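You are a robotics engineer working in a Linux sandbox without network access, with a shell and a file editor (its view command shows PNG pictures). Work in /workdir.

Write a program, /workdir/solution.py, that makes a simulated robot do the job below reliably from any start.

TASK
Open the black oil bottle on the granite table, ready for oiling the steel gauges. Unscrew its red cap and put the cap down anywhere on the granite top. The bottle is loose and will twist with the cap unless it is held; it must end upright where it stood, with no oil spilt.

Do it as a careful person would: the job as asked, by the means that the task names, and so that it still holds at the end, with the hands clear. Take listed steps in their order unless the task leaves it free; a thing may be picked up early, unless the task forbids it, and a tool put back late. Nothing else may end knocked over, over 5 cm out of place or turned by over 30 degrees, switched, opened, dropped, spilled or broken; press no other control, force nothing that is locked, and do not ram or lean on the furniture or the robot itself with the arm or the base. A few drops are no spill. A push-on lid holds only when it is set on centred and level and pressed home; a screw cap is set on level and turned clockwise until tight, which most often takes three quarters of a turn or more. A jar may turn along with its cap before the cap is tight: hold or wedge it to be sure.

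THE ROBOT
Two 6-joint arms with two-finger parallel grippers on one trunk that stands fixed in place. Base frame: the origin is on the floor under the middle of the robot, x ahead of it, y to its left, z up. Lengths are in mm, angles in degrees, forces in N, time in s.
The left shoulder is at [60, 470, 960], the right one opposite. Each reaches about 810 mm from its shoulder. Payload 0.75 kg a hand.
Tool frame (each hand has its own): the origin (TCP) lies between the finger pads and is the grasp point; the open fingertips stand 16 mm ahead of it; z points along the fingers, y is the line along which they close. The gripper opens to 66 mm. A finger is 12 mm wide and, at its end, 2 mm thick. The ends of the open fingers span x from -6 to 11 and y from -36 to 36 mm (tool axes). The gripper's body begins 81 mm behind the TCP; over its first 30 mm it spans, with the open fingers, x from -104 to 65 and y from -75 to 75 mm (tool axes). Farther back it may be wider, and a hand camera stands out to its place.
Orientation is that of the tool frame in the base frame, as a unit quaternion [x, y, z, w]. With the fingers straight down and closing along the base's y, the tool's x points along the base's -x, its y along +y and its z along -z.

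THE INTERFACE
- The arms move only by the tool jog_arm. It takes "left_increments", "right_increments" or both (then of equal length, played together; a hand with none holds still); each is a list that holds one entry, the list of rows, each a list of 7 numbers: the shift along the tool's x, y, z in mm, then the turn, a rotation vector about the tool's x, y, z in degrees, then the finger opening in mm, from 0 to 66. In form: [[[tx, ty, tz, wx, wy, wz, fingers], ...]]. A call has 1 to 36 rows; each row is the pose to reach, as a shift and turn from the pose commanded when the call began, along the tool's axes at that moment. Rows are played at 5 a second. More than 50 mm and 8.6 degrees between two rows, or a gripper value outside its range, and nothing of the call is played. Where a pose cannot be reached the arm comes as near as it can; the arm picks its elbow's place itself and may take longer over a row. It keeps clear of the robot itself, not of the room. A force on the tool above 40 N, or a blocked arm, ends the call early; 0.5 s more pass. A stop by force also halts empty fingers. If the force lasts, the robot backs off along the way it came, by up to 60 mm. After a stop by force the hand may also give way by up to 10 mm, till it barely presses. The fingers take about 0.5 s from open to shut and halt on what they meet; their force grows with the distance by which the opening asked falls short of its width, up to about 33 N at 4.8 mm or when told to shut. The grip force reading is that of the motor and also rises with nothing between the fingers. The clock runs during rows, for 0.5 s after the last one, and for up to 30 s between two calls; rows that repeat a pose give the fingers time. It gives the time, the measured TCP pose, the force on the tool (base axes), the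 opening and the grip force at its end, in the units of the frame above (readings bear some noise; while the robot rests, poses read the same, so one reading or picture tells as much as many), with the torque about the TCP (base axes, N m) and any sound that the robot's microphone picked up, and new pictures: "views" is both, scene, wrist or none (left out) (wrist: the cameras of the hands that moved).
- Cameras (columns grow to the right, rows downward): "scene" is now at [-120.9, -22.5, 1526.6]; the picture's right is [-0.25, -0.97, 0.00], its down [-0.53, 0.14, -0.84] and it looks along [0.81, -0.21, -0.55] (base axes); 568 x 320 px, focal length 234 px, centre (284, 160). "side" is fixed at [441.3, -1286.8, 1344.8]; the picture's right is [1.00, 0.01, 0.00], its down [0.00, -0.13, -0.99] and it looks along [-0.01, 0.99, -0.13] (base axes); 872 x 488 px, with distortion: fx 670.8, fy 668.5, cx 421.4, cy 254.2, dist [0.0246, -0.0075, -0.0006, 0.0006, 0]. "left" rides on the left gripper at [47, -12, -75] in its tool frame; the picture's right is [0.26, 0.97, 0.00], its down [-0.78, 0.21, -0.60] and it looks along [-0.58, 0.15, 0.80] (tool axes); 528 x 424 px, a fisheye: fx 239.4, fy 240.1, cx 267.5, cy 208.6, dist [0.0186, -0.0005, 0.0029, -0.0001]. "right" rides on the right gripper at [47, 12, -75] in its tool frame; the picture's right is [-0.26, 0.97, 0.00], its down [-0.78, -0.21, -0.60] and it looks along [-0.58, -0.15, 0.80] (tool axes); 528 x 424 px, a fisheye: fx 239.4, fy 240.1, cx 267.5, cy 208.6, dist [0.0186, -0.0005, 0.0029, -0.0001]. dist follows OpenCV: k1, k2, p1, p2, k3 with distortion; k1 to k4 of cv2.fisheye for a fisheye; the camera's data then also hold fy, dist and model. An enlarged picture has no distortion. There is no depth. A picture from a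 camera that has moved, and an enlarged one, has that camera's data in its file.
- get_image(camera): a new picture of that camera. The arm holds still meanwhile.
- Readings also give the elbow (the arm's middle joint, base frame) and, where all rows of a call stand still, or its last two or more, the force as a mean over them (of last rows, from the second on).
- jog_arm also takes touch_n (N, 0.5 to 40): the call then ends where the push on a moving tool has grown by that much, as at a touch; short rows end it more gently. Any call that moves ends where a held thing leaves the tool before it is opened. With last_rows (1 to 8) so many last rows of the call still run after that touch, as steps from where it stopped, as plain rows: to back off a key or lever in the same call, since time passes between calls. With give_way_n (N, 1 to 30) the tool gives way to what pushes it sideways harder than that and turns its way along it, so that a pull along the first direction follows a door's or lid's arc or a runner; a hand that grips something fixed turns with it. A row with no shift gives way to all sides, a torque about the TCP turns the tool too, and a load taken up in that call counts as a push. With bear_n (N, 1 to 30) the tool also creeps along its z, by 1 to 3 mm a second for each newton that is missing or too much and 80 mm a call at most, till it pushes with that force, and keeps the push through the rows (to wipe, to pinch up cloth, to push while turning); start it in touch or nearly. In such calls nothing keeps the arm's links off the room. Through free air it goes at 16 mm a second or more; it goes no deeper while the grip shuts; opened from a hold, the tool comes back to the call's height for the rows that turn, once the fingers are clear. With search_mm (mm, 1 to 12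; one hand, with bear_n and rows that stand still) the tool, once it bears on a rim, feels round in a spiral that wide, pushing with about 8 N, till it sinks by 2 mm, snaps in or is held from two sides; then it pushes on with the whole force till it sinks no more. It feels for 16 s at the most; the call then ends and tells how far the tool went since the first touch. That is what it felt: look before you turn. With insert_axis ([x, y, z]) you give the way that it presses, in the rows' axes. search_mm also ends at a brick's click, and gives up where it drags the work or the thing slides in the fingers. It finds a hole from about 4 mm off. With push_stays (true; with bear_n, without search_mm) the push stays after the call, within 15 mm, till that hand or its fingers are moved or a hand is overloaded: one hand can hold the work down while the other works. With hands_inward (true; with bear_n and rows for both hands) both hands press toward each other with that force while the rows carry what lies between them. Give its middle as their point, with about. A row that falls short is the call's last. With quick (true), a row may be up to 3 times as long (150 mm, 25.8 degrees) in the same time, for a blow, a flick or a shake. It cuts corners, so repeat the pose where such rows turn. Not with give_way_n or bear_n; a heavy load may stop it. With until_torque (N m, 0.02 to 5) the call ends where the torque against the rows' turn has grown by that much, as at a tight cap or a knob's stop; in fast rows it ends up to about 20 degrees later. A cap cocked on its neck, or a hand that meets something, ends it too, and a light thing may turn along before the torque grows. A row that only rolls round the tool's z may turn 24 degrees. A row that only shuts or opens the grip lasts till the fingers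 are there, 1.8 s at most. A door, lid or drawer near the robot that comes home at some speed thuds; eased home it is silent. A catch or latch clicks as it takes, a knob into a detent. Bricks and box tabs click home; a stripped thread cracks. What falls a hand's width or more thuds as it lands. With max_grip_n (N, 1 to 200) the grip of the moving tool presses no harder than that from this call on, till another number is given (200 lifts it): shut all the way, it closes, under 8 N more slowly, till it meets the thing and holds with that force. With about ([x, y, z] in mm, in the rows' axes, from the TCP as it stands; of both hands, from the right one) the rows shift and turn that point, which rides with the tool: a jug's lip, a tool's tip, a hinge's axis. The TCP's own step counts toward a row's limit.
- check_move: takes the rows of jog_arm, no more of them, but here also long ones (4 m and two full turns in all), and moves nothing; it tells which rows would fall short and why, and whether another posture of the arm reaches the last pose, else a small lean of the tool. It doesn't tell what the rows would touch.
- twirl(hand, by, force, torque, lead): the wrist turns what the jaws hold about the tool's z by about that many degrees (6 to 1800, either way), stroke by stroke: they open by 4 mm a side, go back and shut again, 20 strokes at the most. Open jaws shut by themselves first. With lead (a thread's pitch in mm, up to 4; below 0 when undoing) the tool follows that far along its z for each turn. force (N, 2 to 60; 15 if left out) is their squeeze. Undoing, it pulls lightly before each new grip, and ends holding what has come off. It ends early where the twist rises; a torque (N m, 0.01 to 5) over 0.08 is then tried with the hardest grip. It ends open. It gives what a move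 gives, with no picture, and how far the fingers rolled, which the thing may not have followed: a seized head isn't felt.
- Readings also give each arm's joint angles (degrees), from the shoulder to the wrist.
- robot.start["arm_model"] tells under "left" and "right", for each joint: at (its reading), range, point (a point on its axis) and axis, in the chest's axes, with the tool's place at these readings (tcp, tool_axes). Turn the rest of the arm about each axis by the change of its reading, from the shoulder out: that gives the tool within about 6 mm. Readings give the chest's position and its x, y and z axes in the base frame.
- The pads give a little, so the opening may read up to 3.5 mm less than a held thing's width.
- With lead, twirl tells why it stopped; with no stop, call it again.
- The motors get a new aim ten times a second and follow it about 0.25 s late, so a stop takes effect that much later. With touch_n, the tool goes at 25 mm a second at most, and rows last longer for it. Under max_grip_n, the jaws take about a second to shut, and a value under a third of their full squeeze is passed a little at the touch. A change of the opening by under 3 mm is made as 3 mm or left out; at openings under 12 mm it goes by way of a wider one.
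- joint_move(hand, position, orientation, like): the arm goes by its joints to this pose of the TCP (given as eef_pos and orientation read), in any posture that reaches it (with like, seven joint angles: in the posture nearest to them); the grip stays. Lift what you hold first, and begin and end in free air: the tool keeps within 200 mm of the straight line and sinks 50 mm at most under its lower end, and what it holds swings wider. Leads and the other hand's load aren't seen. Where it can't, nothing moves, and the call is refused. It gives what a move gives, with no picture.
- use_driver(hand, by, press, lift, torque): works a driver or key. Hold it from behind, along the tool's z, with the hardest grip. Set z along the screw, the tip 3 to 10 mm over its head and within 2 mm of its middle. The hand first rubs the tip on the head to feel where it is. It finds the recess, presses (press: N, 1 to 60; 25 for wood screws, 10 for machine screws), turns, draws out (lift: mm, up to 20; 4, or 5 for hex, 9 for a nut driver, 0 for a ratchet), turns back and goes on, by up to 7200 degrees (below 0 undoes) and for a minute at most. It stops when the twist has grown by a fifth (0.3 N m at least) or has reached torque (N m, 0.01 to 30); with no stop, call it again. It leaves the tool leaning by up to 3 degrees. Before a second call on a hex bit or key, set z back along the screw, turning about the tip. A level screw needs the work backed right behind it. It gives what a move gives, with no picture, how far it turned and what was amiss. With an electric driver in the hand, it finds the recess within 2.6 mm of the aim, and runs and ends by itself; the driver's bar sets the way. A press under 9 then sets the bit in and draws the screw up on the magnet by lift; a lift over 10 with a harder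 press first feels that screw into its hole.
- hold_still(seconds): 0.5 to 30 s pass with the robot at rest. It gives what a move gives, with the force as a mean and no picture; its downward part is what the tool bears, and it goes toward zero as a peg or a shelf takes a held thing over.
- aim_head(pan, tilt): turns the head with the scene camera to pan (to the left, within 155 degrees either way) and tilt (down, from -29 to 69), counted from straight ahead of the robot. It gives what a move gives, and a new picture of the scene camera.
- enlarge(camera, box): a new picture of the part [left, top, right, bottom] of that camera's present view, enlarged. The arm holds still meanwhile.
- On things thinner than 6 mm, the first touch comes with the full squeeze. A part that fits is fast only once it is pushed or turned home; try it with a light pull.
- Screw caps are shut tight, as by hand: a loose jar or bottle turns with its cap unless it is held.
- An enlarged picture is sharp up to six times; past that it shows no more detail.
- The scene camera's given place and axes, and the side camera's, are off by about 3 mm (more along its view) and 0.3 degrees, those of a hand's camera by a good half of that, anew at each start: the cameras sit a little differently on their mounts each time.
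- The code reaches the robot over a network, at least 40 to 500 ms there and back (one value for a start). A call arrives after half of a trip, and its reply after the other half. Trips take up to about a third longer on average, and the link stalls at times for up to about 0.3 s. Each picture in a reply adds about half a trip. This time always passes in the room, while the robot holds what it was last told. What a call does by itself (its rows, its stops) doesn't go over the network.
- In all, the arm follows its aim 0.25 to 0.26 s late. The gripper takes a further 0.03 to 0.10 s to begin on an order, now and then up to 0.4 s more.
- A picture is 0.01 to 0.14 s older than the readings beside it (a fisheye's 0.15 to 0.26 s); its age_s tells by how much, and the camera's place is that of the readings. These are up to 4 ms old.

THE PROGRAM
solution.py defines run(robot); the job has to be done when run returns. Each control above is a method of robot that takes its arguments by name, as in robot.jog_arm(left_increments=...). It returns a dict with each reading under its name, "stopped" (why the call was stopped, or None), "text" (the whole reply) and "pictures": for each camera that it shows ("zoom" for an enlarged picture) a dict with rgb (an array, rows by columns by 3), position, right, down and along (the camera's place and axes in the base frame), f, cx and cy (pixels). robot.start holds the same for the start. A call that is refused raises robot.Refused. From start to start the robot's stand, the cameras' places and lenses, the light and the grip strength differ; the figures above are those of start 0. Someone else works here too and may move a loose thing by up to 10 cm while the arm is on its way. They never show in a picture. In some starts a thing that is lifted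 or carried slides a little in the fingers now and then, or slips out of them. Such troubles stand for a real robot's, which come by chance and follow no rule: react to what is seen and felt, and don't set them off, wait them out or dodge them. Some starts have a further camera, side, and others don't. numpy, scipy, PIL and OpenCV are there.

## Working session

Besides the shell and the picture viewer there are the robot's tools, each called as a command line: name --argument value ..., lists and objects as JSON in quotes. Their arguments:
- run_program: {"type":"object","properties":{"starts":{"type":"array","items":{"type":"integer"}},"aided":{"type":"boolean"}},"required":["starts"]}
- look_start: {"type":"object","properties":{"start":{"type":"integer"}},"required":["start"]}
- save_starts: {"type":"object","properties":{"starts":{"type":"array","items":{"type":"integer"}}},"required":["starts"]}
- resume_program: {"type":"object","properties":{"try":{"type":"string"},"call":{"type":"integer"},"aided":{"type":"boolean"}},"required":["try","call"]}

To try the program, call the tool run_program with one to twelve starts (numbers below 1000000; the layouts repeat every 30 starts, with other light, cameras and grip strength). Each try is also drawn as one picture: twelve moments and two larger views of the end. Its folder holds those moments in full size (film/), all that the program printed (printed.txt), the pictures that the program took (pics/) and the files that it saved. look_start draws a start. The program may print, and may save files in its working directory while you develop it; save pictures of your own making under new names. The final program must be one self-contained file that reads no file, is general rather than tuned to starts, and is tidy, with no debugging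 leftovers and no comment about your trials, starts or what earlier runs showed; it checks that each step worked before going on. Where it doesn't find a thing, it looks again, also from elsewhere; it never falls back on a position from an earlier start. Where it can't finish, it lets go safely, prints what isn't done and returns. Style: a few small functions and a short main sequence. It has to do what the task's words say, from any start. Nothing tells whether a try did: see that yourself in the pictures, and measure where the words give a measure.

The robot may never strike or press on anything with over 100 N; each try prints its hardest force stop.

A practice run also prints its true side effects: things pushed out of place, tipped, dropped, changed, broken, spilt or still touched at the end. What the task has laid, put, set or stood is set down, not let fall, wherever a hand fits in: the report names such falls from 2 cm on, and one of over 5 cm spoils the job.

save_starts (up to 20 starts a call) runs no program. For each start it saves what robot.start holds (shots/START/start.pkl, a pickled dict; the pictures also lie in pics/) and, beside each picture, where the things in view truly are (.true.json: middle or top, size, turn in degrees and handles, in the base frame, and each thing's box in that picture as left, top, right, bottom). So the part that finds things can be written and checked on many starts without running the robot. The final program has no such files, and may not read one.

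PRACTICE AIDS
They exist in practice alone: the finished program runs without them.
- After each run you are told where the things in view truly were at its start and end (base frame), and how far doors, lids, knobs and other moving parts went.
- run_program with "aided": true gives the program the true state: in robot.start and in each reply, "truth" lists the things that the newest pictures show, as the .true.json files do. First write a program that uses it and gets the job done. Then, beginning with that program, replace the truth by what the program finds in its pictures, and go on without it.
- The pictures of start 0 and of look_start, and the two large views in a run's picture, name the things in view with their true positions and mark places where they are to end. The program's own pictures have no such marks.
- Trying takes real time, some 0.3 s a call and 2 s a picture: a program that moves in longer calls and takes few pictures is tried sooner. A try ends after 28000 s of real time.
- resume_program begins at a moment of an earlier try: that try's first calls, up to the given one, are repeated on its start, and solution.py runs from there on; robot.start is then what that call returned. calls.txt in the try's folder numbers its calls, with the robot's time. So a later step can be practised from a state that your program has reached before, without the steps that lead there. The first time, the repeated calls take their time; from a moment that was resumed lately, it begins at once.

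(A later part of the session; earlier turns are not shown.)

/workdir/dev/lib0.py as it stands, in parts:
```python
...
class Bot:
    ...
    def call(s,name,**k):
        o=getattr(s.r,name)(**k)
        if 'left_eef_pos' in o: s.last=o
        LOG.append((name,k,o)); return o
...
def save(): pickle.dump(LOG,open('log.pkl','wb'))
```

View /workdir/runs/003_start0/film.png

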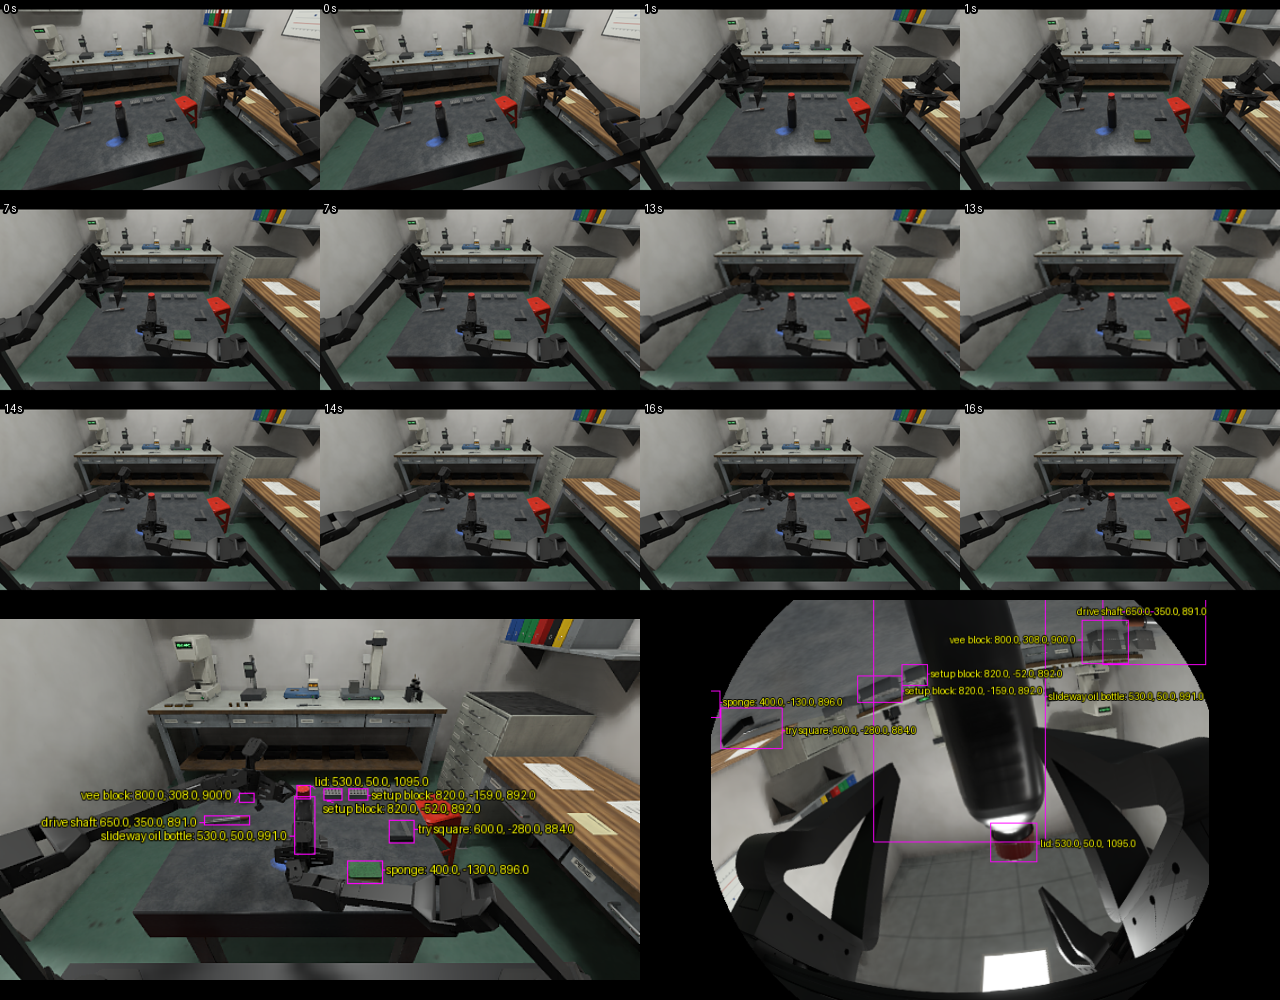

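```bash
cd /workdir; cat > dev/mont.py <<'EOF'
import sys
from PIL import Image, ImageDraw
def mont(files,out,cols=3,w=528,gamma=0.8):
    ims=[Image.open(f).convert('RGB') for f in files]
    ims=[im.resize((w,int(im.height*w/im.width)),Image.LANCZOS) for im in ims]
    rows=[ims[i:i+cols] for i in range(0,len(ims),cols)]
    W=Image.new('RGB',(w*cols,sum(max(i.height for i in r) for r in rows))); y=0;k=0
    for r in rows:
        for j,im in enumerate(r):
            im=im.point(lambda v:int(255*(v/255)**gamma)); ImageDraw.Draw(im).text((3,3),files[k].split('/')[-1],fill=(255,255,0)); W.paste(im,(j*w,y)); k+=1
        y+=max(i.height for i in r)
    W.save(out)
if __name__=='__main__':
    d=sys.argv[1]; mont([f'{d}/{n}.png' for n in sys.argv[4:]],'/workdir/pics/v.png',int(sys.argv[2]),int(sys.argv[3]))
EOF
python3 dev/mont.py runs/003_start0/pics 3 528 002_zoom 006_right 008_right 011_left 014_left 015_side
```

```text
(no output)
```

View /workdir/pics/v.png

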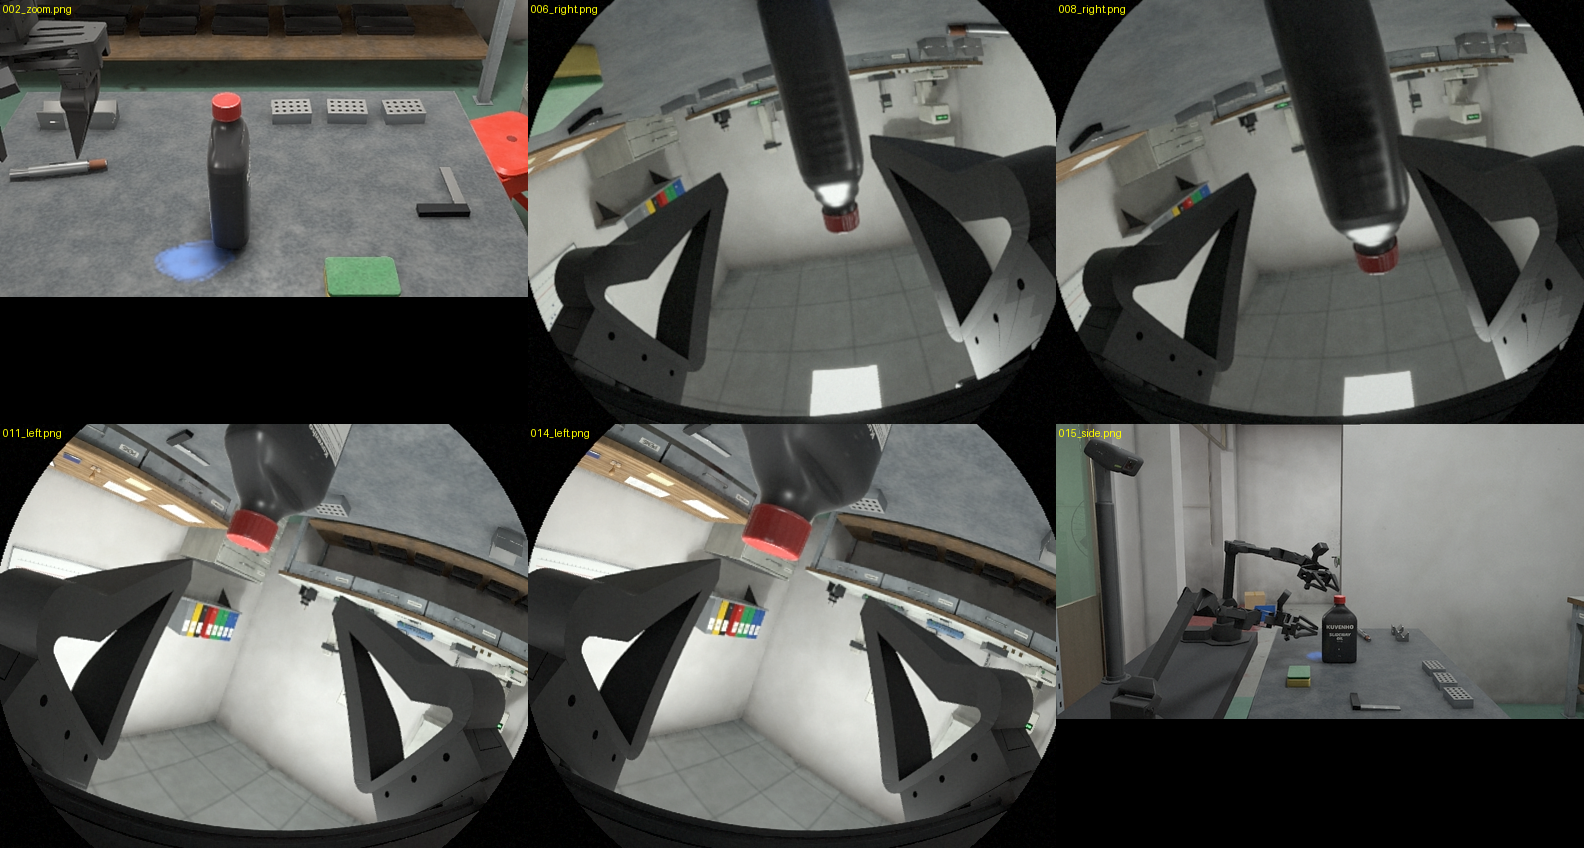

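```bash
cd /workdir/dev; cat > cam.py <<'EOF'
import numpy as np, json, cv2, pickle
from scipy.spatial.transform import Rotation as Rot
np.set_printoptions(precision=1,suppress=True,linewidth=160)
def load(path):
    p=json.load(open(path+'.json')); p['rgb']=cv2.imread(path+'.png')[...,::-1].copy()
    for k in('position','right','down','along'): p[k]=np.array(p[k])
    return p
def axes(p): return np.c_[p['right'],p['down'],p['along']]
def project(p,P):
    c=(np.asarray(P,float)-p['position'])@axes(p); x,y,z=c[...,0],c[...,1],c[...,2]
    if p.get('model')=='fisheye':
        r=np.hypot(x,y)+1e-9; t=np.arctan2(r,z); k=p['dist']; s=t*(1+k[0]*t**2+k[1]*t**4+k[2]*t**6+k[3]*t**8)/r; u,v=x*s,y*s
    else:
        u,v=x/z,y/z
        if 'dist' in p:
            k1,k2,p1,p2,k3=p['dist']; r2=u*u+v*v; s=1+k1*r2+k2*r2**2+k3*r2**3
            u,v=u*s+2*p1*u*v+p2*(r2+2*u*u),v*s+p1*(r2+2*v*v)+2*p2*u*v
    return np.stack([p['f']*u+p['cx'],p.get('fy',p['f'])*v+p['cy']],-1)
EOF
cat > t1.py <<'EOF'
from cam import *
import sys
d='../runs/003_start0/pics/'
out=[]
for n in '006_right 008_right 011_left 014_left 002_zoom 009_zoom'.split():
    p=load(d+n); im=p['rgb'][...,::-1].copy(); print(n,im.shape)
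    a=np.linspace(0,6.28,60)
    P=[np.c_[530+20*np.cos(a),50+20*np.sin(a),z+0*a] for z in(1084,1106)]
    for sx in(-1,1):
        for sy in(-1,1): P.append(np.c_[530+sx*48+0*a,50+sy*29+0*a,np.linspace(880,1030,60)])
    for q in project(p,np.vstack(P)): cv2.circle(im,(int(q[0]),int(q[1])),0,(0,255,0))
    cv2.imwrite(f'../pics/o_{n}.png',im)
EOF
python3 t1.py; python3 mont.py ../pics 3 528 o_006_right o_008_right o_009_zoom o_011_left o_014_left o_002_zoom
```

```text
006_right (424, 528, 3)
008_right (424, 528, 3)
011_left (424, 528, 3)
014_left (424, 528, 3)
002_zoom (320, 568, 3)
009_zoom (528, 528, 3)
```

View /workdir/pics/v.png

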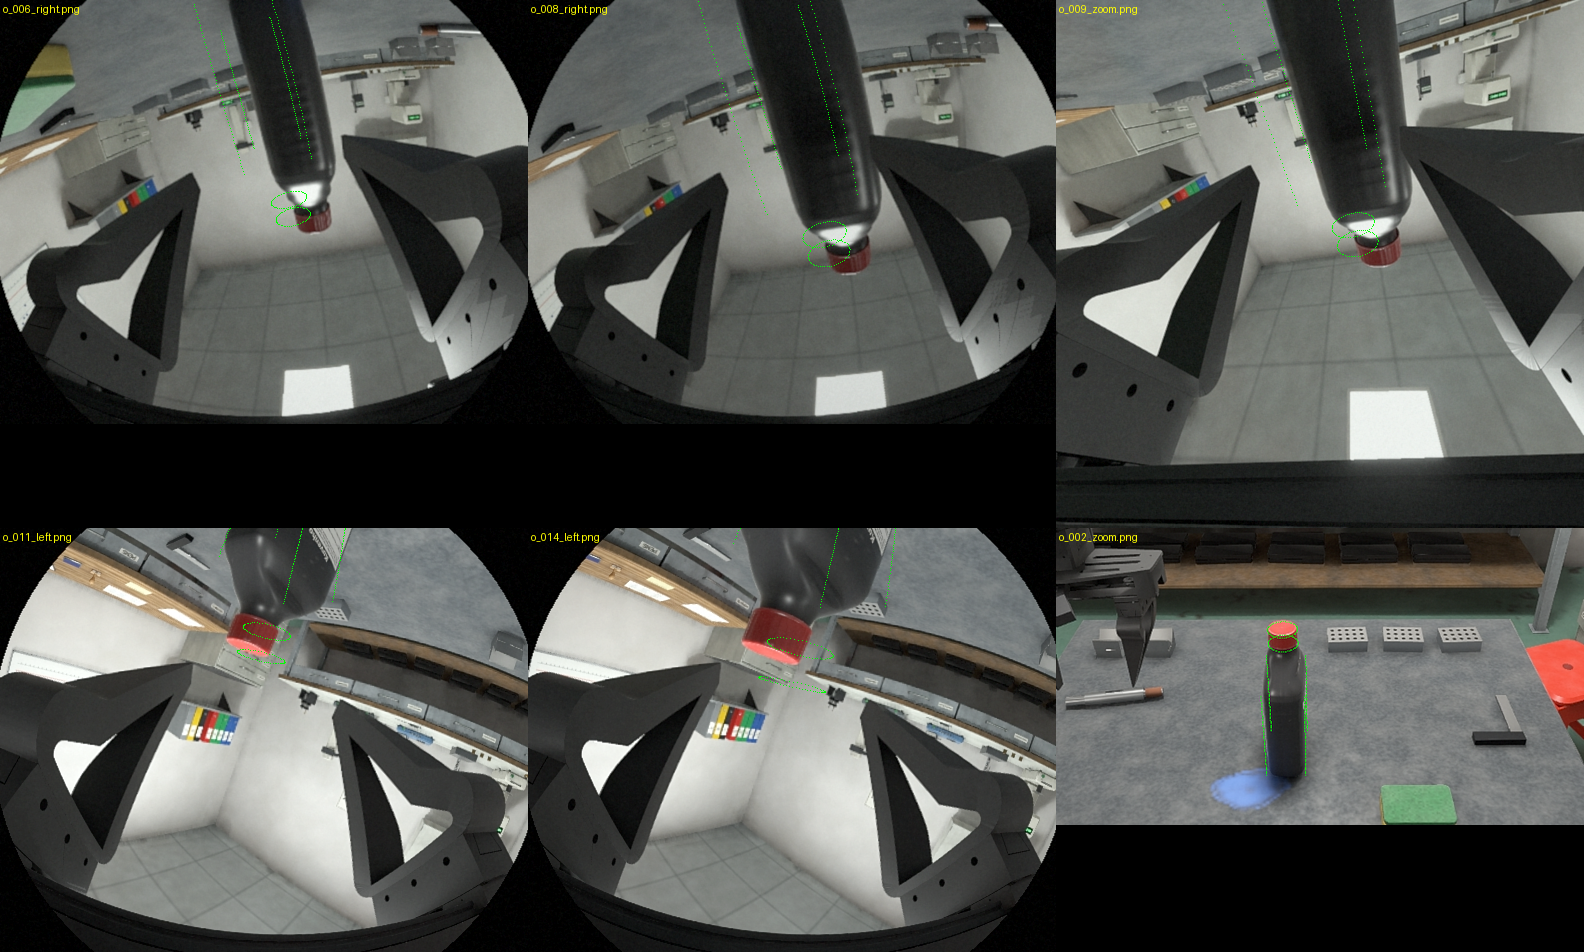

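```bash
cd /workdir/dev; cat > e2.py <<'EOF'
from PIL import Image
def proj(p,P):
    c=(np.asarray(P,float)-p['position'])@np.c_[p['right'],p['down'],p['along']]
    return c[:2]/c[2]*p['f']+[p['cx'],p['cy']],c[2]
def run(robot):
    B=Bot(robot)
    T={t['name']:t for t in robot.start['truth']}
    b=np.array(T['slideway oil bottle']['centre'])
    for cam in('side','scene'):
      for z,h in((993,135),(1060,60)):
        p=robot.start['pictures'][cam]; (u,v),d=proj(p,[b[0],b[1],z]); r=h*p['f']/d
        H,W=p['rgb'].shape[:2]
        box=[int(max(0,u-r)),int(max(0,v-r)),int(min(W,u+r)),int(min(H,v+r))]
        o=B.call('enlarge',camera=cam,box=box); print(box,o['text'],o['pictures']['zoom']['rgb'].shape)
EOF
cat lib0.py e2.py > ../solution.py
```

```text
(no output)
```

run_program --starts '[0,7,10,11,12]' --aided true

```text
start 0: the program ran to its end; ended at 1 s after 4 calls; force stops 0; side effects: none; picture: runs/004_start0/film.png
truly, at the start (base frame, mm): slideway oil bottle middle [530.0, 50.0, 991.0], turned 0.0 degrees; lid middle [530.0, 50.0, 1095.0], turned 0.0 degrees; try square middle [600.0, -280.0, 884.0], turned -90.0 degrees; sponge middle [400.0, -130.0, 896.0]
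truly, at the end (base frame, mm): slideway oil bottle middle [530.0, 50.0, 991.0], turned 0.0 degrees; lid middle [530.0, 50.0, 1095.0], turned 0.0 degrees; try square middle [600.0, -280.0, 884.0], turned -90.0 degrees; sponge middle [400.0, -130.0, 896.0]
[402, 275, 534, 407] 3.68 times; it has an f, cx and cy of its own (487, 872, 3)
[438, 279, 497, 338] 8.23 times; it has an f, cx and cy of its own (487, 872, 3)
[176, 153, 254, 231] 4.10 times; it has an f, cx and cy of its own (320, 568, 3)
[194, 158, 230, 195] 8.65 times; it has an f, cx and cy of its own (320, 568, 3)

start 7: the program ran to its end; ended at 2 s after 4 calls; force stops 0; side effects: none; picture: runs/004_start7/film.png
truly, at the start (base frame, mm): slideway oil bottle middle [580.0, 50.0, 991.0], turned 0.0 degrees
truly, at the end (base frame, mm): slideway oil bottle middle [580.0, 50.0, 991.0], turned 0.0 degrees
[352, 314, 553, 488] 2.80 times; it has an f, cx and cy of its own (487, 872, 3)
[408, 324, 499, 416] 5.28 times; it has an f, cx and cy of its own (487, 872, 3)
[214, 161, 276, 223] 5.16 times; it has an f, cx and cy of its own (320, 568, 3)
[229, 165, 257, 194] 11.03 times; it has an f, cx and cy of its own (320, 568, 3)

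start 10: the program ran to its end; ended at 1 s after 4 calls; force stops 0; side effects: none; picture: runs/004_start10/film.png
truly, at the start (base frame, mm): slideway oil bottle middle [580.0, 50.0, 991.0], turned 0.0 degrees
truly, at the end (base frame, mm): slideway oil bottle middle [580.0, 50.0, 991.0], turned 0.0 degrees
[250, 277, 394, 422] 3.35 times; it has an f, cx and cy of its own (487, 872, 3)
[289, 282, 354, 347] 7.47 times; it has an f, cx and cy of its own (487, 872, 3)
[317, 127, 389, 199] 4.44 times; it has an f, cx and cy of its own (320, 568, 3)
[339, 131, 373, 165] 9.41 times; it has an f, cx and cy of its own (320, 568, 3)

start 11: the program ran to its end; ended at 2 s after 4 calls; force stops 0; side effects: none; picture: runs/004_start11/film.png
truly, at the start (base frame, mm): slideway oil bottle middle [580.0, 0.0, 991.0], turned 0.0 degrees; sponge middle [450.0, -180.0, 896.0]; try square middle [650.0, -330.0, 884.0], turned -90.0 degrees
truly, at the end (base frame, mm): slideway oil bottle middle [580.0, 0.0, 991.0], turned 0.0 degrees; sponge middle [450.0, -180.0, 896.0]; try square middle [650.0, -330.0, 884.0], turned -90.0 degrees
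[521, 298, 722, 488] 2.56 times; it has an f, cx and cy of its own (487, 872, 3)
[580, 307, 672, 398] 5.35 times; it has an f, cx and cy of its own (487, 872, 3)
[305, 99, 372, 166] 4.78 times; it has an f, cx and cy of its own (320, 568, 3)
[326, 103, 357, 135] 10.00 times; it has an f, cx and cy of its own (320, 568, 3)

start 12: the program ran to its end; ended at 2 s after 4 calls; force stops 0; side effects: none; picture: runs/004_start12/film.png
truly, at the start (base frame, mm): slideway oil bottle middle [580.0, 50.0, 991.0], turned 0.0 degrees
truly, at the end (base frame, mm): slideway oil bottle middle [580.0, 50.0, 991.0], turned 0.0 degrees
[513, 290, 699, 477] 2.60 times; it has an f, cx and cy of its own (487, 872, 3)
[567, 297, 651, 381] 5.79 times; it has an f, cx and cy of its own (487, 872, 3)
[272, 108, 332, 168] 5.33 times; it has an f, cx and cy of its own (320, 568, 3)
[289, 111, 317, 139] 11.43 times; it has an f, cx and cy of its own (320, 568, 3)
```

```bash
cd /workdir/dev; cat > t2.py <<'EOF'
from cam import *
out=[]
for st,n,b in((0,'001',(530,50)),(7,'001',(580,50)),(11,'001',(580,0)),(12,'001',(580,50))):
    p=load(f'../runs/004_start{st}/pics/{n}_zoom')
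    d=np.array([*b,0])-p['position']; d[2]=0; d/=np.linalg.norm(d); r=np.array([d[1],-d[0],0])
    U,Z=np.meshgrid(np.arange(-70,70,1/3),np.arange(1120,865,-1/3))
    P=np.array([*b,0])+U[...,None]*r+Z[...,None]*[0,0,1]
    q=project(p,P).astype('f4'); im=cv2.remap(p['rgb'][...,::-1],q[...,0],q[...,1],cv2.INTER_CUBIC)
    im=(255*(im/255)**.6).astype('u1')
    for z in range(880,1120,20):
        y=int((1120-z)*3); im[y,::4]=(0,255,0); cv2.putText(im,str(z-880),(0,y),0,.4,(0,255,255))
    for u in range(-60,70,20): im[::4,int((u+70)*3)]=(0,255,0)
    out.append(im); print(st,np.degrees(np.arctan2(d[1],d[0])))
cv2.imwrite('../pics/v.png',np.hstack(out))
EOF
python3 t2.py
```

```text
0 86.20384725377808
7 177.74628281609608
11 120.55939878262305
12 98.67307274216058
```

View /workdir/pics/v.png

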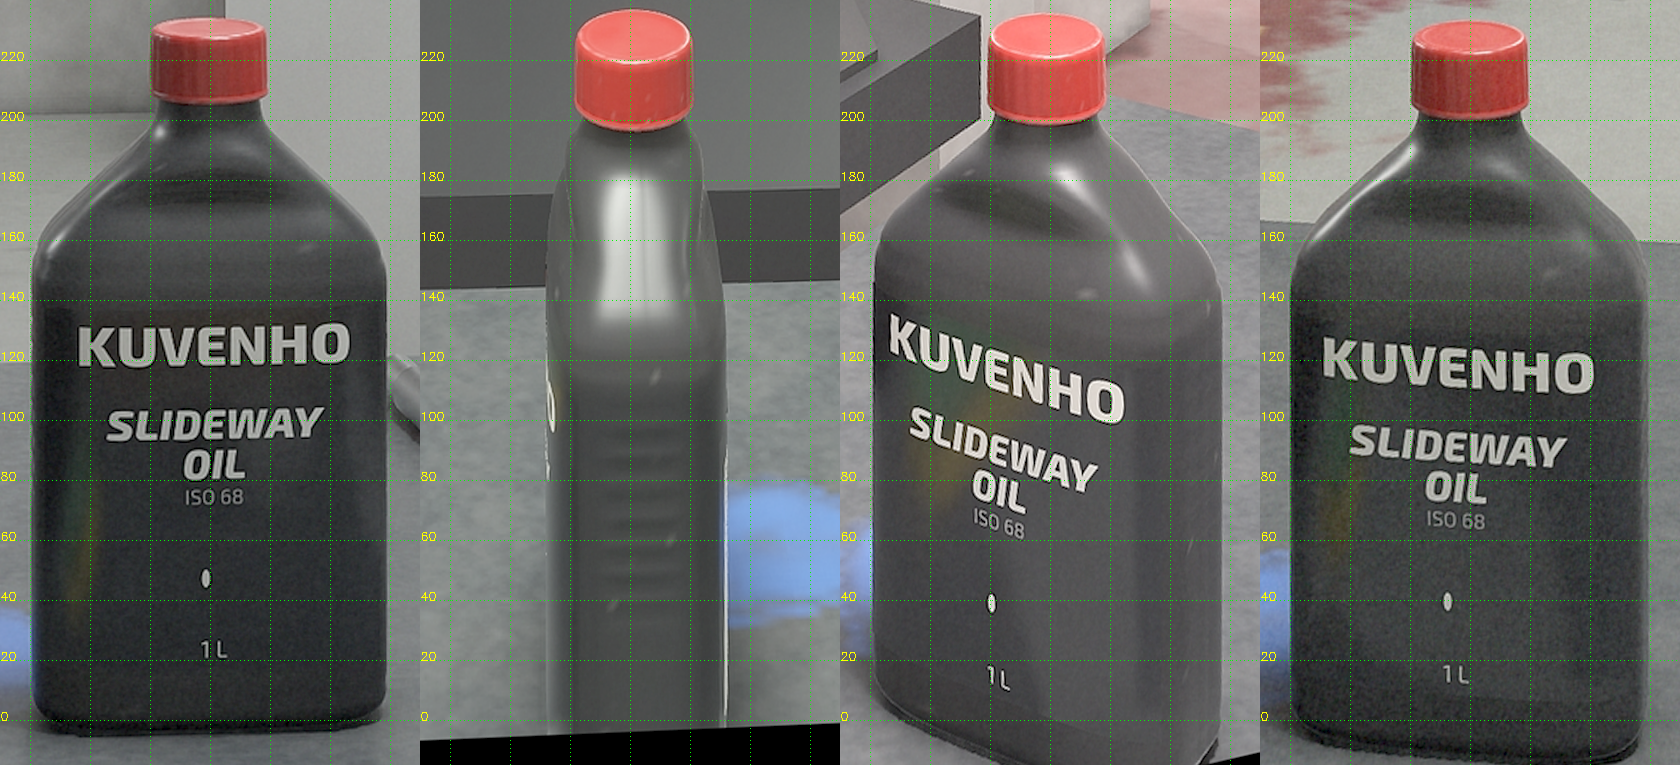

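```bash
cd /workdir/dev; cat > vis.py <<'EOF'
import cv2
import numpy as np
from scipy.ndimage import gaussian_filter1d, map_coordinates
from scipy.optimize import least_squares
from scipy.spatial.transform import Rotation as Rot

UP = np.array([0.0, 0.0, 1.0])
CAP_R, CAP_H, CAP_Z = 19.5, 22.0, 215.0
BODY_SECTIONS = [(0, 46, 18, 3.5), (0.3, 52, 23, 3.5), (3, 56.5, 27, 3.5), (9, 58.5, 29, 3.5), (143, 58.5, 29, 3.5),
                 (151, 57, 28.5, 3.5), (160, 52, 27, 3.2), (170, 42, 25, 2.9), (180, 31, 22, 2.6), (190, 21.5, 18.5, 2.2),
                 (196, 17.5, 17, 2), (204, 17, 17, 2)]
CAP_SECTIONS = [(-11.05, 16, 16, 2), (-11, 18.8, 18.8, 2), (-10, 19.5, 19.5, 2), (9.5, 19.5, 19.5, 2), (11, 18.3, 18.3, 2), (11.05, 16, 16, 2)]


def loft(sections):
    """Grid of surface points and outward normals through superelliptic sections."""
    sections = np.array(sections, float)
    heights = np.union1d(sections[:, 0], np.arange(sections[0, 0] + 2.5, sections[-1, 0], 3))
    a, b, power = (np.interp(heights, sections[:, 0], sections[:, i])[:, None] for i in (1, 2, 3))
    angle = np.linspace(0, 2 * np.pi, 73)
    c, s = np.cos(angle), np.sin(angle)
    k = (np.abs(c) ** power + np.abs(s) ** power) ** (-1 / power)
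    points = np.stack([a * k * c, b * k * s, heights[:, None] + 0 * k], -1)
    normals = np.cross(np.gradient(points, axis=1), np.gradient(points, axis=0))
    return points, normals / np.linalg.norm(normals, axis=-1, keepdims=True)


BODY, CAP = loft(BODY_SECTIONS), loft(CAP_SECTIONS)
BODY[0][..., 2] -= CAP_Z


def cam_axes(pic):
    return np.column_stack([pic["right"], pic["down"], pic["along"]])


def project(pic, points):
    """Pixels of base-frame points."""
    x, y, z = np.moveaxis((points - pic["position"]) @ cam_axes(pic), -1, 0)
    if pic.get("model") == "fisheye":
        r = np.hypot(x, y) + 1e-9
        t = np.arctan2(r, z)
        scale = t * np.polyval([*pic["dist"][::-1], 1], t * t) / r
    else:
        scale = 1 / z
    return np.stack([pic["f"] * x * scale + pic["cx"], pic.get("fy", pic["f"]) * y * scale + pic["cy"]], -1) - 0.5


def rays(pic, pixels):
    """Unit base-frame directions of pixels."""
    xy = (np.asarray(pixels, float) + 0.5 - [pic["cx"], pic["cy"]]) / [pic["f"], pic.get("fy", pic["f"])]
    r = np.linalg.norm(xy, axis=-1, keepdims=True) + 1e-9
    t = np.arctan(r)
    if pic.get("model") == "fisheye":
        t = r
        for _ in range(4):
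            t = r / np.polyval([*pic["dist"][::-1], 1], t * t)
    return np.concatenate([xy / r * np.sin(t), np.cos(t)], -1) @ cam_axes(pic).T


def redness(pic):
    r, g, b = np.moveaxis(cv2.GaussianBlur(pic["rgb"].astype("f4"), (0, 0), 0.7), -1, 0)
    return np.clip((r - np.maximum(g, b) - 1.5 * np.abs(g - b)) / (r + 25), 0, 0.4) / 0.4


def darkness(pic):
    grey = cv2.GaussianBlur(pic["rgb"].astype("f4").mean(-1), (0, 0), 0.7)
    return -np.log(grey + 30) / 0.6


def red_blobs(pic):
    """Where a cap's middle would be for each compact red patch."""
    mask = cv2.morphologyEx((redness(pic) > 0.5).astype("u1"), cv2.MORPH_CLOSE, np.ones((3, 3)))
    found = []
    for contour in cv2.findContours(mask, cv2.RETR_EXTERNAL, cv2.CHAIN_APPROX_NONE)[0]:
        if len(contour) < 14 or cv2.contourArea(contour) < 0.6 * cv2.contourArea(cv2.convexHull(contour)):
            continue
        edge = rays(pic, contour[:, 0])
        middle = unit(edge.mean(0))
        width = np.ptp(edge @ unit(np.cross(middle, UP))) + 1 / pic["f"]
        found.append(pic["position"] + middle * 2 * CAP_R / width)
    return found


def unit(v):
    return v / np.linalg.norm(v, axis=-1, keepdims=True)


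def rim(shape, eye):
    """Points and normals where the sight lines from eye (in the shape's frame) graze it."""
    both = np.concatenate(shape, -1)
    facing = np.sum(shape[1] * unit(shape[0] - eye), -1)
    found = []
    for a, b in ((np.s_[:-1], np.s_[1:]), (np.s_[:, :-1], np.s_[:, 1:])):
        turn = facing[a] * facing[b] < 0
        share = (facing[a][turn] / (facing[a][turn] - facing[b][turn]))[:, None]
        found.append(both[a][turn] * (1 - share) + both[b][turn] * share)
    return np.hsplit(np.vstack(found), 2)


def silhouette(pic, shape, at, turn):
    mask = np.zeros(pic["rgb"].shape[:2], "u1")
    rings = np.round(project(pic, shape[0][:, ::2] @ turn.T + at) * 8).astype("i4")
    for i in range(len(rings) - 1):
        cv2.fillConvexPoly(mask, cv2.convexHull(np.vstack(rings[i:i + 2])), 1, shift=3)
    return mask


def outline(pic, shape, at, turn, hidden):
    """Visible rim points (shape's frame), their pixels and outward pixel directions."""
    points, normals = rim(shape, (pic["position"] - at) @ turn)
    pixels = project(pic, points @ turn.T + at)
    out = unit(project(pic, (points + 0.1 * normals) @ turn.T + at) - pixels)
    beyond = (pixels + 2.5 * out).T[::-1]
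    seen = map_coordinates(hidden, beyond, order=0, cval=1) == 0
    return points[seen], pixels[seen], out[seen]


def edge_offsets(image, pixels, out, reach):
    """Distance along out to the best inside-to-outside step in image, and that step's strength."""
    steps = np.arange(-reach - 3, reach + 3.1, 0.25)
    samples = pixels[:, None] + steps[:, None] * out[:, None]
    profile = map_coordinates(image, [samples[..., 1], samples[..., 0]], order=1, mode="nearest")
    fall = -gaussian_filter1d(profile, 3, order=1) * 12
    best = np.argmax(np.sqrt(np.clip(fall, 0, None)) * np.exp(-0.5 * (steps / reach) ** 2), 1)
    return steps[best], np.clip(fall[np.arange(len(best)), best] / 0.35, 0, 1)


def fit_bottle(pic, at, turn, loose, reaches=(14, 10, 7, 5, 3, 2, 2), blocked=None, debug=None):
    """Fit bottle and cap to the picture's edges. loose: how far (degrees) each rotation may be off."""
    images = darkness(pic), redness(pic)
    start, x = turn, np.zeros(6)
    blocked = np.zeros(pic["rgb"].shape[:2], "u1") if blocked is None else blocked
    for reach in reaches:
        here, turn = at + x[:3], Rot.from_rotvec(x[3:], degrees=True).as_matrix() @ start
        body, cap = (silhouette(pic, s, here, turn) for s in (BODY, CAP))
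        below = pic["position"][2] < here[2] - 30
        parts = []
        for shape, image, hidden in ((BODY, images[0], body | cap), (CAP, images[1], cap | body * below)):
            points, pixels, out = outline(pic, shape, here, turn, hidden | blocked)
            offset, strength = edge_offsets(image, pixels, out, reach)
            parts.append((points, pixels + offset[:, None] * out, out, strength))
        points, edges, out, strength = (np.concatenate(p) for p in zip(*parts))

        def misfit(x):
            turn = Rot.from_rotvec(x[3:], degrees=True).as_matrix() @ start
            return np.sum((project(pic, points @ turn.T + at + x[:3]) - edges) * out, -1)
        for _ in range(3):
            weight = strength / np.sqrt(1 + (misfit(x) / (0.35 * reach)) ** 2)
            x = least_squares(lambda x: np.r_[misfit(x) * weight, x[:3] / 50, x[3:] / loose], x, method="lm").x
    good = strength * (np.abs(misfit(x)) < 1.2)
    n = len(parts[0][0])
    if debug is not None: debug.update(points=points, edges=edges, out=out, strength=strength, res=misfit(x), n=n)
    return at + x[:3], Rot.from_rotvec(x[3:], degrees=True).as_matrix() @ start, (good[:n].mean(), good[n:].mean())
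EOF
cat > t3.py <<'EOF'
from cam import load
from vis import *
import time
np.set_printoptions(precision=1,suppress=True,linewidth=160)
def draw(p,dbg,scale=1):
    im=cv2.resize(p['rgb'][...,::-1],None,fx=scale,fy=scale,interpolation=cv2.INTER_CUBIC)
    for e,o,r,s in zip(dbg['edges'],dbg['out'],dbg['res'],dbg['strength']):
        q=(e+o*r+.5)*scale-.5
        cv2.circle(im,(int(round(q[0])),int(round(q[1]))),1,(0,255,0) if abs(r)<1.2 and s>.5 else (255,0,255),-1)
    return im
if __name__=='__main__':
  L=[('003_start0',n,(530,50)) for n in '002_zoom 006_right 008_right 011_left 014_left'.split()]+[(f'004_start{s}',n,b) for s,b in((0,(530,50)),(7,(580,50)),(10,(580,50)),(11,(580,0)),(12,(580,50))) for n in('001_zoom','003_zoom')]
  for k,(d,n,b) in enumerate(L):
    p=load(f'../runs/{d}/pics/{n}'); c=np.array([*b,1095.])
    bl=red_blobs(p); g=min(bl,key=lambda v:np.linalg.norm(v-c)); dbg={}; t=time.time()
    at,R,sc=fit_bottle(p,g,np.eye(3),np.array([4,4,6]) if 'zoom' not in n else np.array([.1,.1,6]),debug=dbg)
    print(d,n,len(bl),g-c,at-c,Rot.from_matrix(R).as_rotvec(degrees=True),np.round(sc,2).tolist(),round(time.time()-t,2))
    cv2.imwrite(f'../pics/o{k}.png',draw(p,dbg,2))
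EOF
python3 t3.py; python3 mont.py ../pics 3 600 o1 o2 o4 o9 o11 o12
```

```text
003_start0 002_zoom 2 [-34.3  -2.7  24.4] [-7.2 -0.6  7.8] [ 0. -0.  2.] [0.9399999976158142, 1.0] 0.07
003_start0 006_right 2 [17.3 21.7 34.1] [-4.5 22.6 12.5] [0.8 1.7 3.6] [0.9800000190734863, 0.7599999904632568] 0.08
003_start0 008_right 2 [-4.7 19.  22.7] [-7.6 18.9  8. ] [0.7 1.1 4.9] [0.800000011920929, 0.8399999737739563] 0.07
003_start0 011_left 2 [-12.2  -3.7  -4.3] [-6.7 -9.3 -5.5] [ 4.8 -6.5 -0. ] [0.7699999809265137, 1.0] 0.08
003_start0 014_left 2 [-11.4 -10.2 -15.6] [ -6.  -15.9 -16.4] [ 4.8 -6.1  0.1] [0.8600000143051147, 1.0] 0.07
004_start0 001_zoom 1 [ -1.4 -18.8   7.9] [ -1.2 -13.4   7.1] [ 0.1  0.  -3. ] [0.9200000166893005, 1.0] 0.11
004_start0 003_zoom 1 [-28.3  -2.3  20.5] [-19.4  -1.5  15.2] [-0.1 -0.1  1.9] [0.7900000214576721, 1.0] 0.06
004_start7 001_zoom 1 [31.5  0.1 16.9] [22.8  0.5 13.2] [-0.1  0.1 -1.8] [0.4699999988079071, 1.0] 0.08
004_start7 003_zoom 1 [-23.6  -1.4  14.3] [-17.2  -0.9  11.2] [-0.1 -0.1  1.9] [0.8299999833106995, 0.9900000095367432] 0.07
004_start10 001_zoom 1 [-0.4  8.2  3.1] [-0.3 12.5  4.2] [ 0.   0.  -2.2] [0.8399999737739563, 1.0] 0.12
004_start10 003_zoom 1 [-27.7   2.6  10.9] [-14.8   3.2   3.3] [0. 0. 1.] [0.8299999833106995, 1.0] 0.07
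004_start11 001_zoom 14 [ 71.7 170.3 -31.5] [ 73.5 159.9 -29.9] [-0.  -0.  -3.9] [0.07000000029802322, 0.1899999976158142] 0.08
004_start11 003_zoom 1 [-52.8   0.5  28.9] [-23.4  -0.6  12.6] [-0.  -0.  -1.5] [0.7099999785423279, 0.8700000047683716] 0.07
004_start12 001_zoom 7 [ 1.2 -6.8  3.4] [  2.1 -12.9   5.9] [0.1 0.  5.8] [0.8600000143051147, 1.0] 0.09
004_start12 003_zoom 1 [-39.   -3.7  21.5] [-17.2  -2.8   9.5] [-0.1 -0.   1.7] [0.800000011920929, 0.9800000190734863] 0.07
```

View /workdir/pics/v.png

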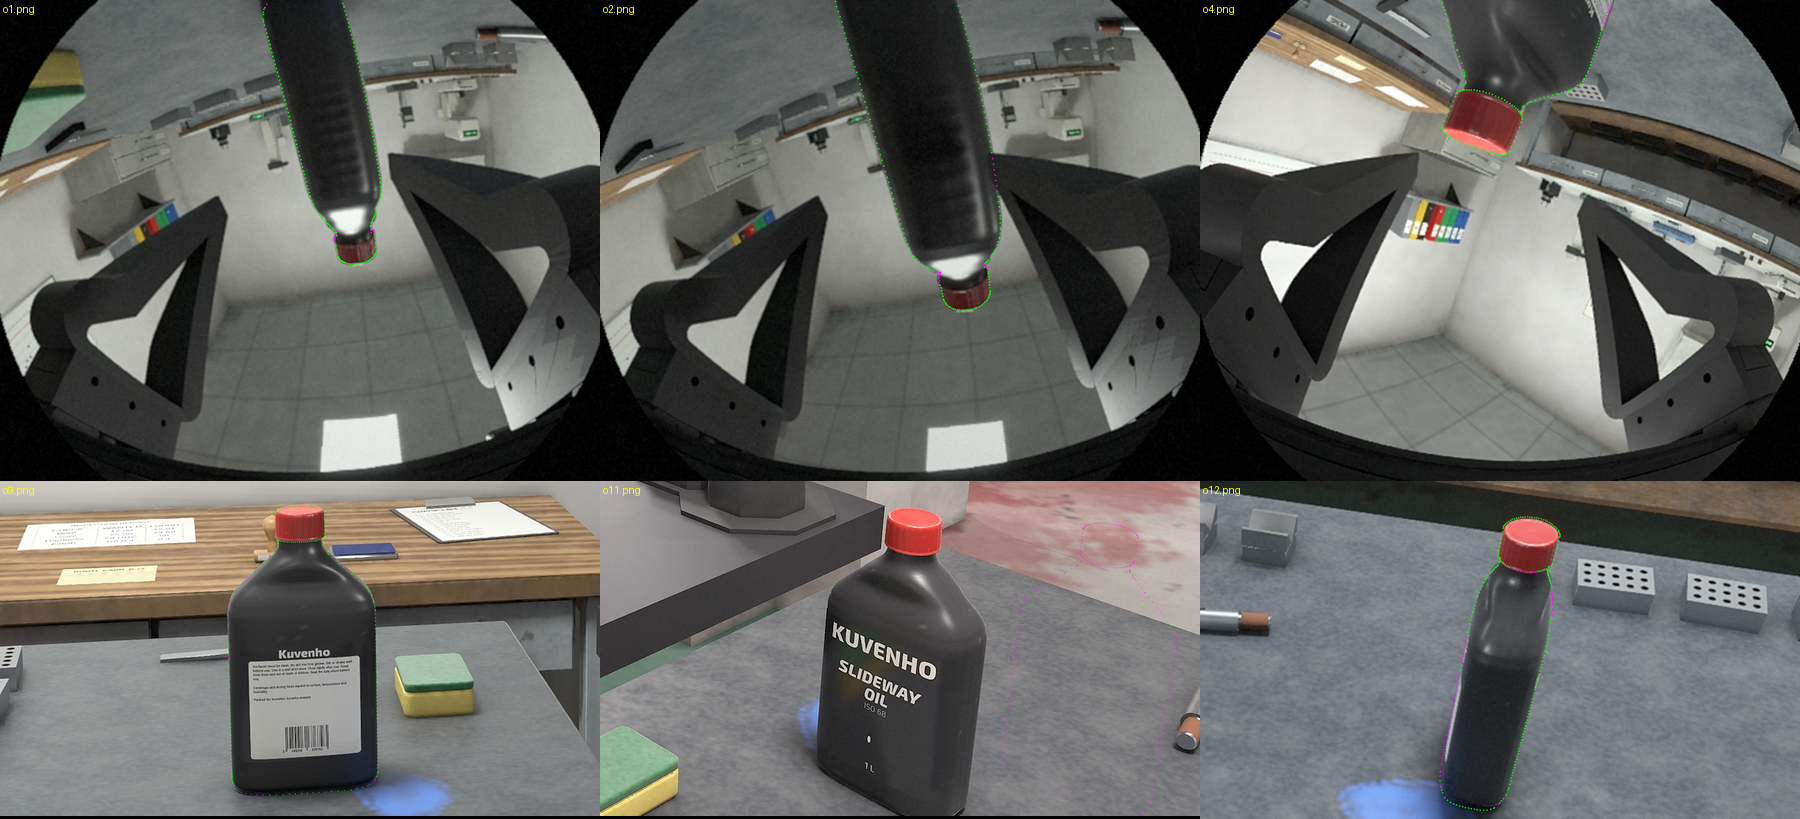

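```bash
cd /workdir/dev; python3 - <<'EOF'
import re
s=open('vis.py').read()
s=s.replace('''    grey = cv2.GaussianBlur(pic["rgb"].astype("f4").mean(-1), (0, 0), 0.7)
    return -np.log(grey + 30) / 0.6''','''    grey = pic["rgb"].astype("f4").mean(-1)
    return -cv2.GaussianBlur(grey, (0, 0), 0.7) / (0.6 * cv2.GaussianBlur(grey, (0, 0), 6) + 15)''')
s=s.replace('''    return np.clip((r - np.maximum(g, b) - 1.5 * np.abs(g - b)) / (r + 25), 0, 0.4) / 0.4''','''    excess = np.clip(r - np.maximum(g, b) - 1.5 * np.abs(g - b), 0, None)
    return excess / np.maximum(cv2.dilate(excess, np.ones((7, 7))), 0.25 * r + 10)''')
open('vis.py','w').write(s)
EOF
cat > t4.py <<'EOF'
from cam import load
import vis
from vis import *
from t3 import draw
np.set_printoptions(precision=1,suppress=True,linewidth=160)
L=[('003_start0',n,(530,50)) for n in '002_zoom 006_right 008_right 011_left 014_left'.split()]+[(f'004_start{s}',n,b) for s,b in((0,(530,50)),(7,(580,50)),(10,(580,50)),(11,(580,0)),(12,(580,50))) for n in('001_zoom','002_zoom','003_zoom','004_zoom')]
S0=np.array([(0,50,21,3.5),(2,55,26,3.5),(8,58.5,29,3.5),(140,58.5,29,3.5),(150,57.5,28.5,3.5),(160,52,27,3.2),(170,42,25,2.9),(180,31,22,2.6),(190,21.5,18.5,2.2),(197,17.5,17,2),(204,17,17,2)],float)
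def build(th):
    S=S0.copy(); S[:,1:]+=th[:33].reshape(11,3)*[1,1,.2]; S[3,1:]=S[2,1:]; S[-1,3]=2; S[-1,2]=S[-1,1]
    r=19.5+th[33]; t=11+th[34]; bt=-11+th[35]
    C=[(bt-.05,16,16,2),(bt,r-.7,r-.7,2),(bt+1,r,r,2),(t-1.5,r,r,2),(t,r-1.2,r-1.2,2),(t+.05,16,16,2)]
    return S,C
def sdf(P,S):
    z=P[:,2]; a,b,n=(np.interp(z,S[:,0],S[:,i]) for i in(1,2,3)); return a,b,n
th=np.zeros(36); pics=[]
for d,n,b in L:
    p=load(f'../runs/{d}/pics/{n}'); c=np.array([*b,1095.]); bl=red_blobs(p)
    g=min(bl,key=lambda v:np.linalg.norm(v-c)) if bl else c
    if 'zoom' in n:
        g=p['position']+unit(g-p['position'])*np.linalg.norm(c-p['position'])
        if np.linalg.norm(g-c)>25: g=c
    pics.append([p,c,g,np.eye(3),'zoom' in n])
for it in range(5):
    S,C=build(th); vis.BODY=loft(S); vis.BODY[0][...,2]-=215; vis.CAP=loft(C); data=[]
    for e in pics:
        p,c,g,R,z=e; dbg={}
        at,R,sc=fit_bottle(p,g,R if not z else np.eye(3),np.array([.1,.1,.1]) if z else np.array([4,4,6.]),debug=dbg,reaches=(10,7,5,3,3)); e[2]=at; e[3]=R
        data.append((p,c,at,R,z,dbg))
        if it==4: print(at-c,Rot.from_matrix(R).as_rotvec(degrees=True),np.round(sc,2))
    def res(x):
        S1,C1=build(x[:36]); C1=np.array(C1); C0=np.array(C); out=[(x[:36])/3]
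        for k,(p,c,at,R,z,D) in enumerate(data):
            P=D['points'].copy(); n=D['n']; B=P[:n]; zz=B+[0,0,215]
            a0,b0,n0=sdf(zz,S); a1,b1,n1=sdf(zz,S1); u,v=B[:,0]/a0,B[:,1]/b0
            k1=(abs(u)**n1+abs(v)**n1)**(-1/n1)/(abs(u)**n0+abs(v)**n0)**(-1/n0)
            B[:,0]=u*k1*a1; B[:,1]=v*k1*b1
            Q=P[n:]; Q[:,:2]*=C1[2,1]/C0[2,1]; Q[:,2]=np.interp(Q[:,2],C0[:,0],C1[:,0])
            y=x[36+6*k:42+6*k]; R1=Rot.from_rotvec(y[3:],degrees=True).as_matrix()@R
            r=np.sum((project(p,P@R1.T+at+y[:3])-D['edges'])*D['out'],1)*D['strength']/np.sqrt(1+D['res']**2)
            out+=[r*.5,(at+y[:3]-c)/(4 if z else 20),Rot.from_matrix(R1).as_rotvec(degrees=True)/(.3 if z else 5)]
        return np.concatenate(out)
    r=least_squares(res,np.r_[th,np.zeros(6*len(data))],method='lm',max_nfev=600); th=r.x[:36]; print(it,r.cost)
    for k,e in enumerate(pics): e[2]=e[2]+r.x[36+6*k:39+6*k]
S,C=build(th); print(S); print(np.array(C))
EOF
time python3 t4.py
```

```text
0 143.75348451576767
1 140.196582972148
2 142.57561772864125
3 143.0460351322132
[ 6.9  0.5 -3.7] [-0.   0.   0.1] [0.9 1. ]
[-8.7 22.2  8. ] [ 0.8 -0.2  3.1] [1.  0.8]
[-8.7 18.5  5.6] [ 0.6 -0.2  4.1] [0.9 0.9]
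[ -5.9 -10.   -7.2] [ 7.3 -4.7 -3.3] [0.9 1. ]
[ -5.5 -16.4 -18.1] [ 6.9 -4.6 -3.4] [0.8 1. ]
[-0.5 -2.   3.6] [-0.1  0.   0. ] [0.9 1. ]
[-0.7 -6.2  4.3] [0.  0.1 0. ] [0.8 1. ]
[-2.2  0.4  1.8] [-0.2 -0.   0.1] [0.7 1. ]
[-5.1  0.1  3.9] [-0.1 -0.1 -0. ] [0.7 1. ]
[-3.1  1.5 -1.1] [-0.1 -0.   0. ] [0.6 1. ]
[5.5 1.2 3.1] [-0.1 -0.1  0.1] [0.4 1. ]
[ 0.4  0.8 -2.1] [-0.2 -0.   0.1] [0.7 1. ]
[-2.7  0.6 -0.2] [-0.1 -0.1 -0. ] [0.7 1. ]
[-1.2 -3.3 -0.3] [ 0.1 -0.1  0. ] [0.8 1. ]
[-1.3 -7.3 -1.1] [-0.1 -0.   0. ] [0.7 1. ]
[-2.8  3.5 -6.1] [0.  0.1 0.1] [0.8 1. ]
[-7.9  3.4 -2.8] [ 0.  -0.   0.1] [0.7 1. ]
[ 0.9 -4.   2.3] [-0.2  0.1 -0. ] [0.9 1. ]
[ 1.5 -5.   2.7] [-0.1  0.2  0. ] [0.7 1. ]
[ 0.6 -1.4 -4.2] [-0.1 -0.   0. ] [0.8 1. ]
[-10.   -1.    2.1] [ 0.1 -0.   0. ] [0.8 1. ]
[ 0.5 -3.2  1.4] [-0.1 -0.   0. ] [0.9 1. ]
[ 0.4 -2.8  1.2] [0.1 0.  0. ] [0.7 1. ]
[ 3.7 -1.7 -5.3] [-0.2 -0.1  0.1] [0.8 1. ]
[-4.5 -2.1 -0.6] [-0.2 -0.1 -0. ] [0.8 1. ]
4 142.34234783630689
[[  0.   51.   24.7   3.7]
 [  2.   57.1  27.9   3.8]
 [  8.   58.7  28.4   4.3]
 [140.   58.7  28.4   4.3]
 [150.   58.   28.5   4. ]
 [160.   54.3  26.6   3.8]
 [170.   45.   24.6   3.2]
 [180.   34.   23.2   3.2]
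 [190.   23.4  21.8   2.1]
 [197.   18.2  18.3   1.9]
 [204.   16.5  16.5   2. ]]
[[-9.5 16.  16.   2. ]
 [-9.5 18.8 18.8  2. ]
 [-8.5 19.5 19.5  2. ]
 [11.3 19.5 19.5  2. ]
 [12.8 18.3 18.3  2. ]
 [12.9 16.  16.   2. ]]
real	0m23.200s
user	0m23.653s
sys	0m0.188s
```

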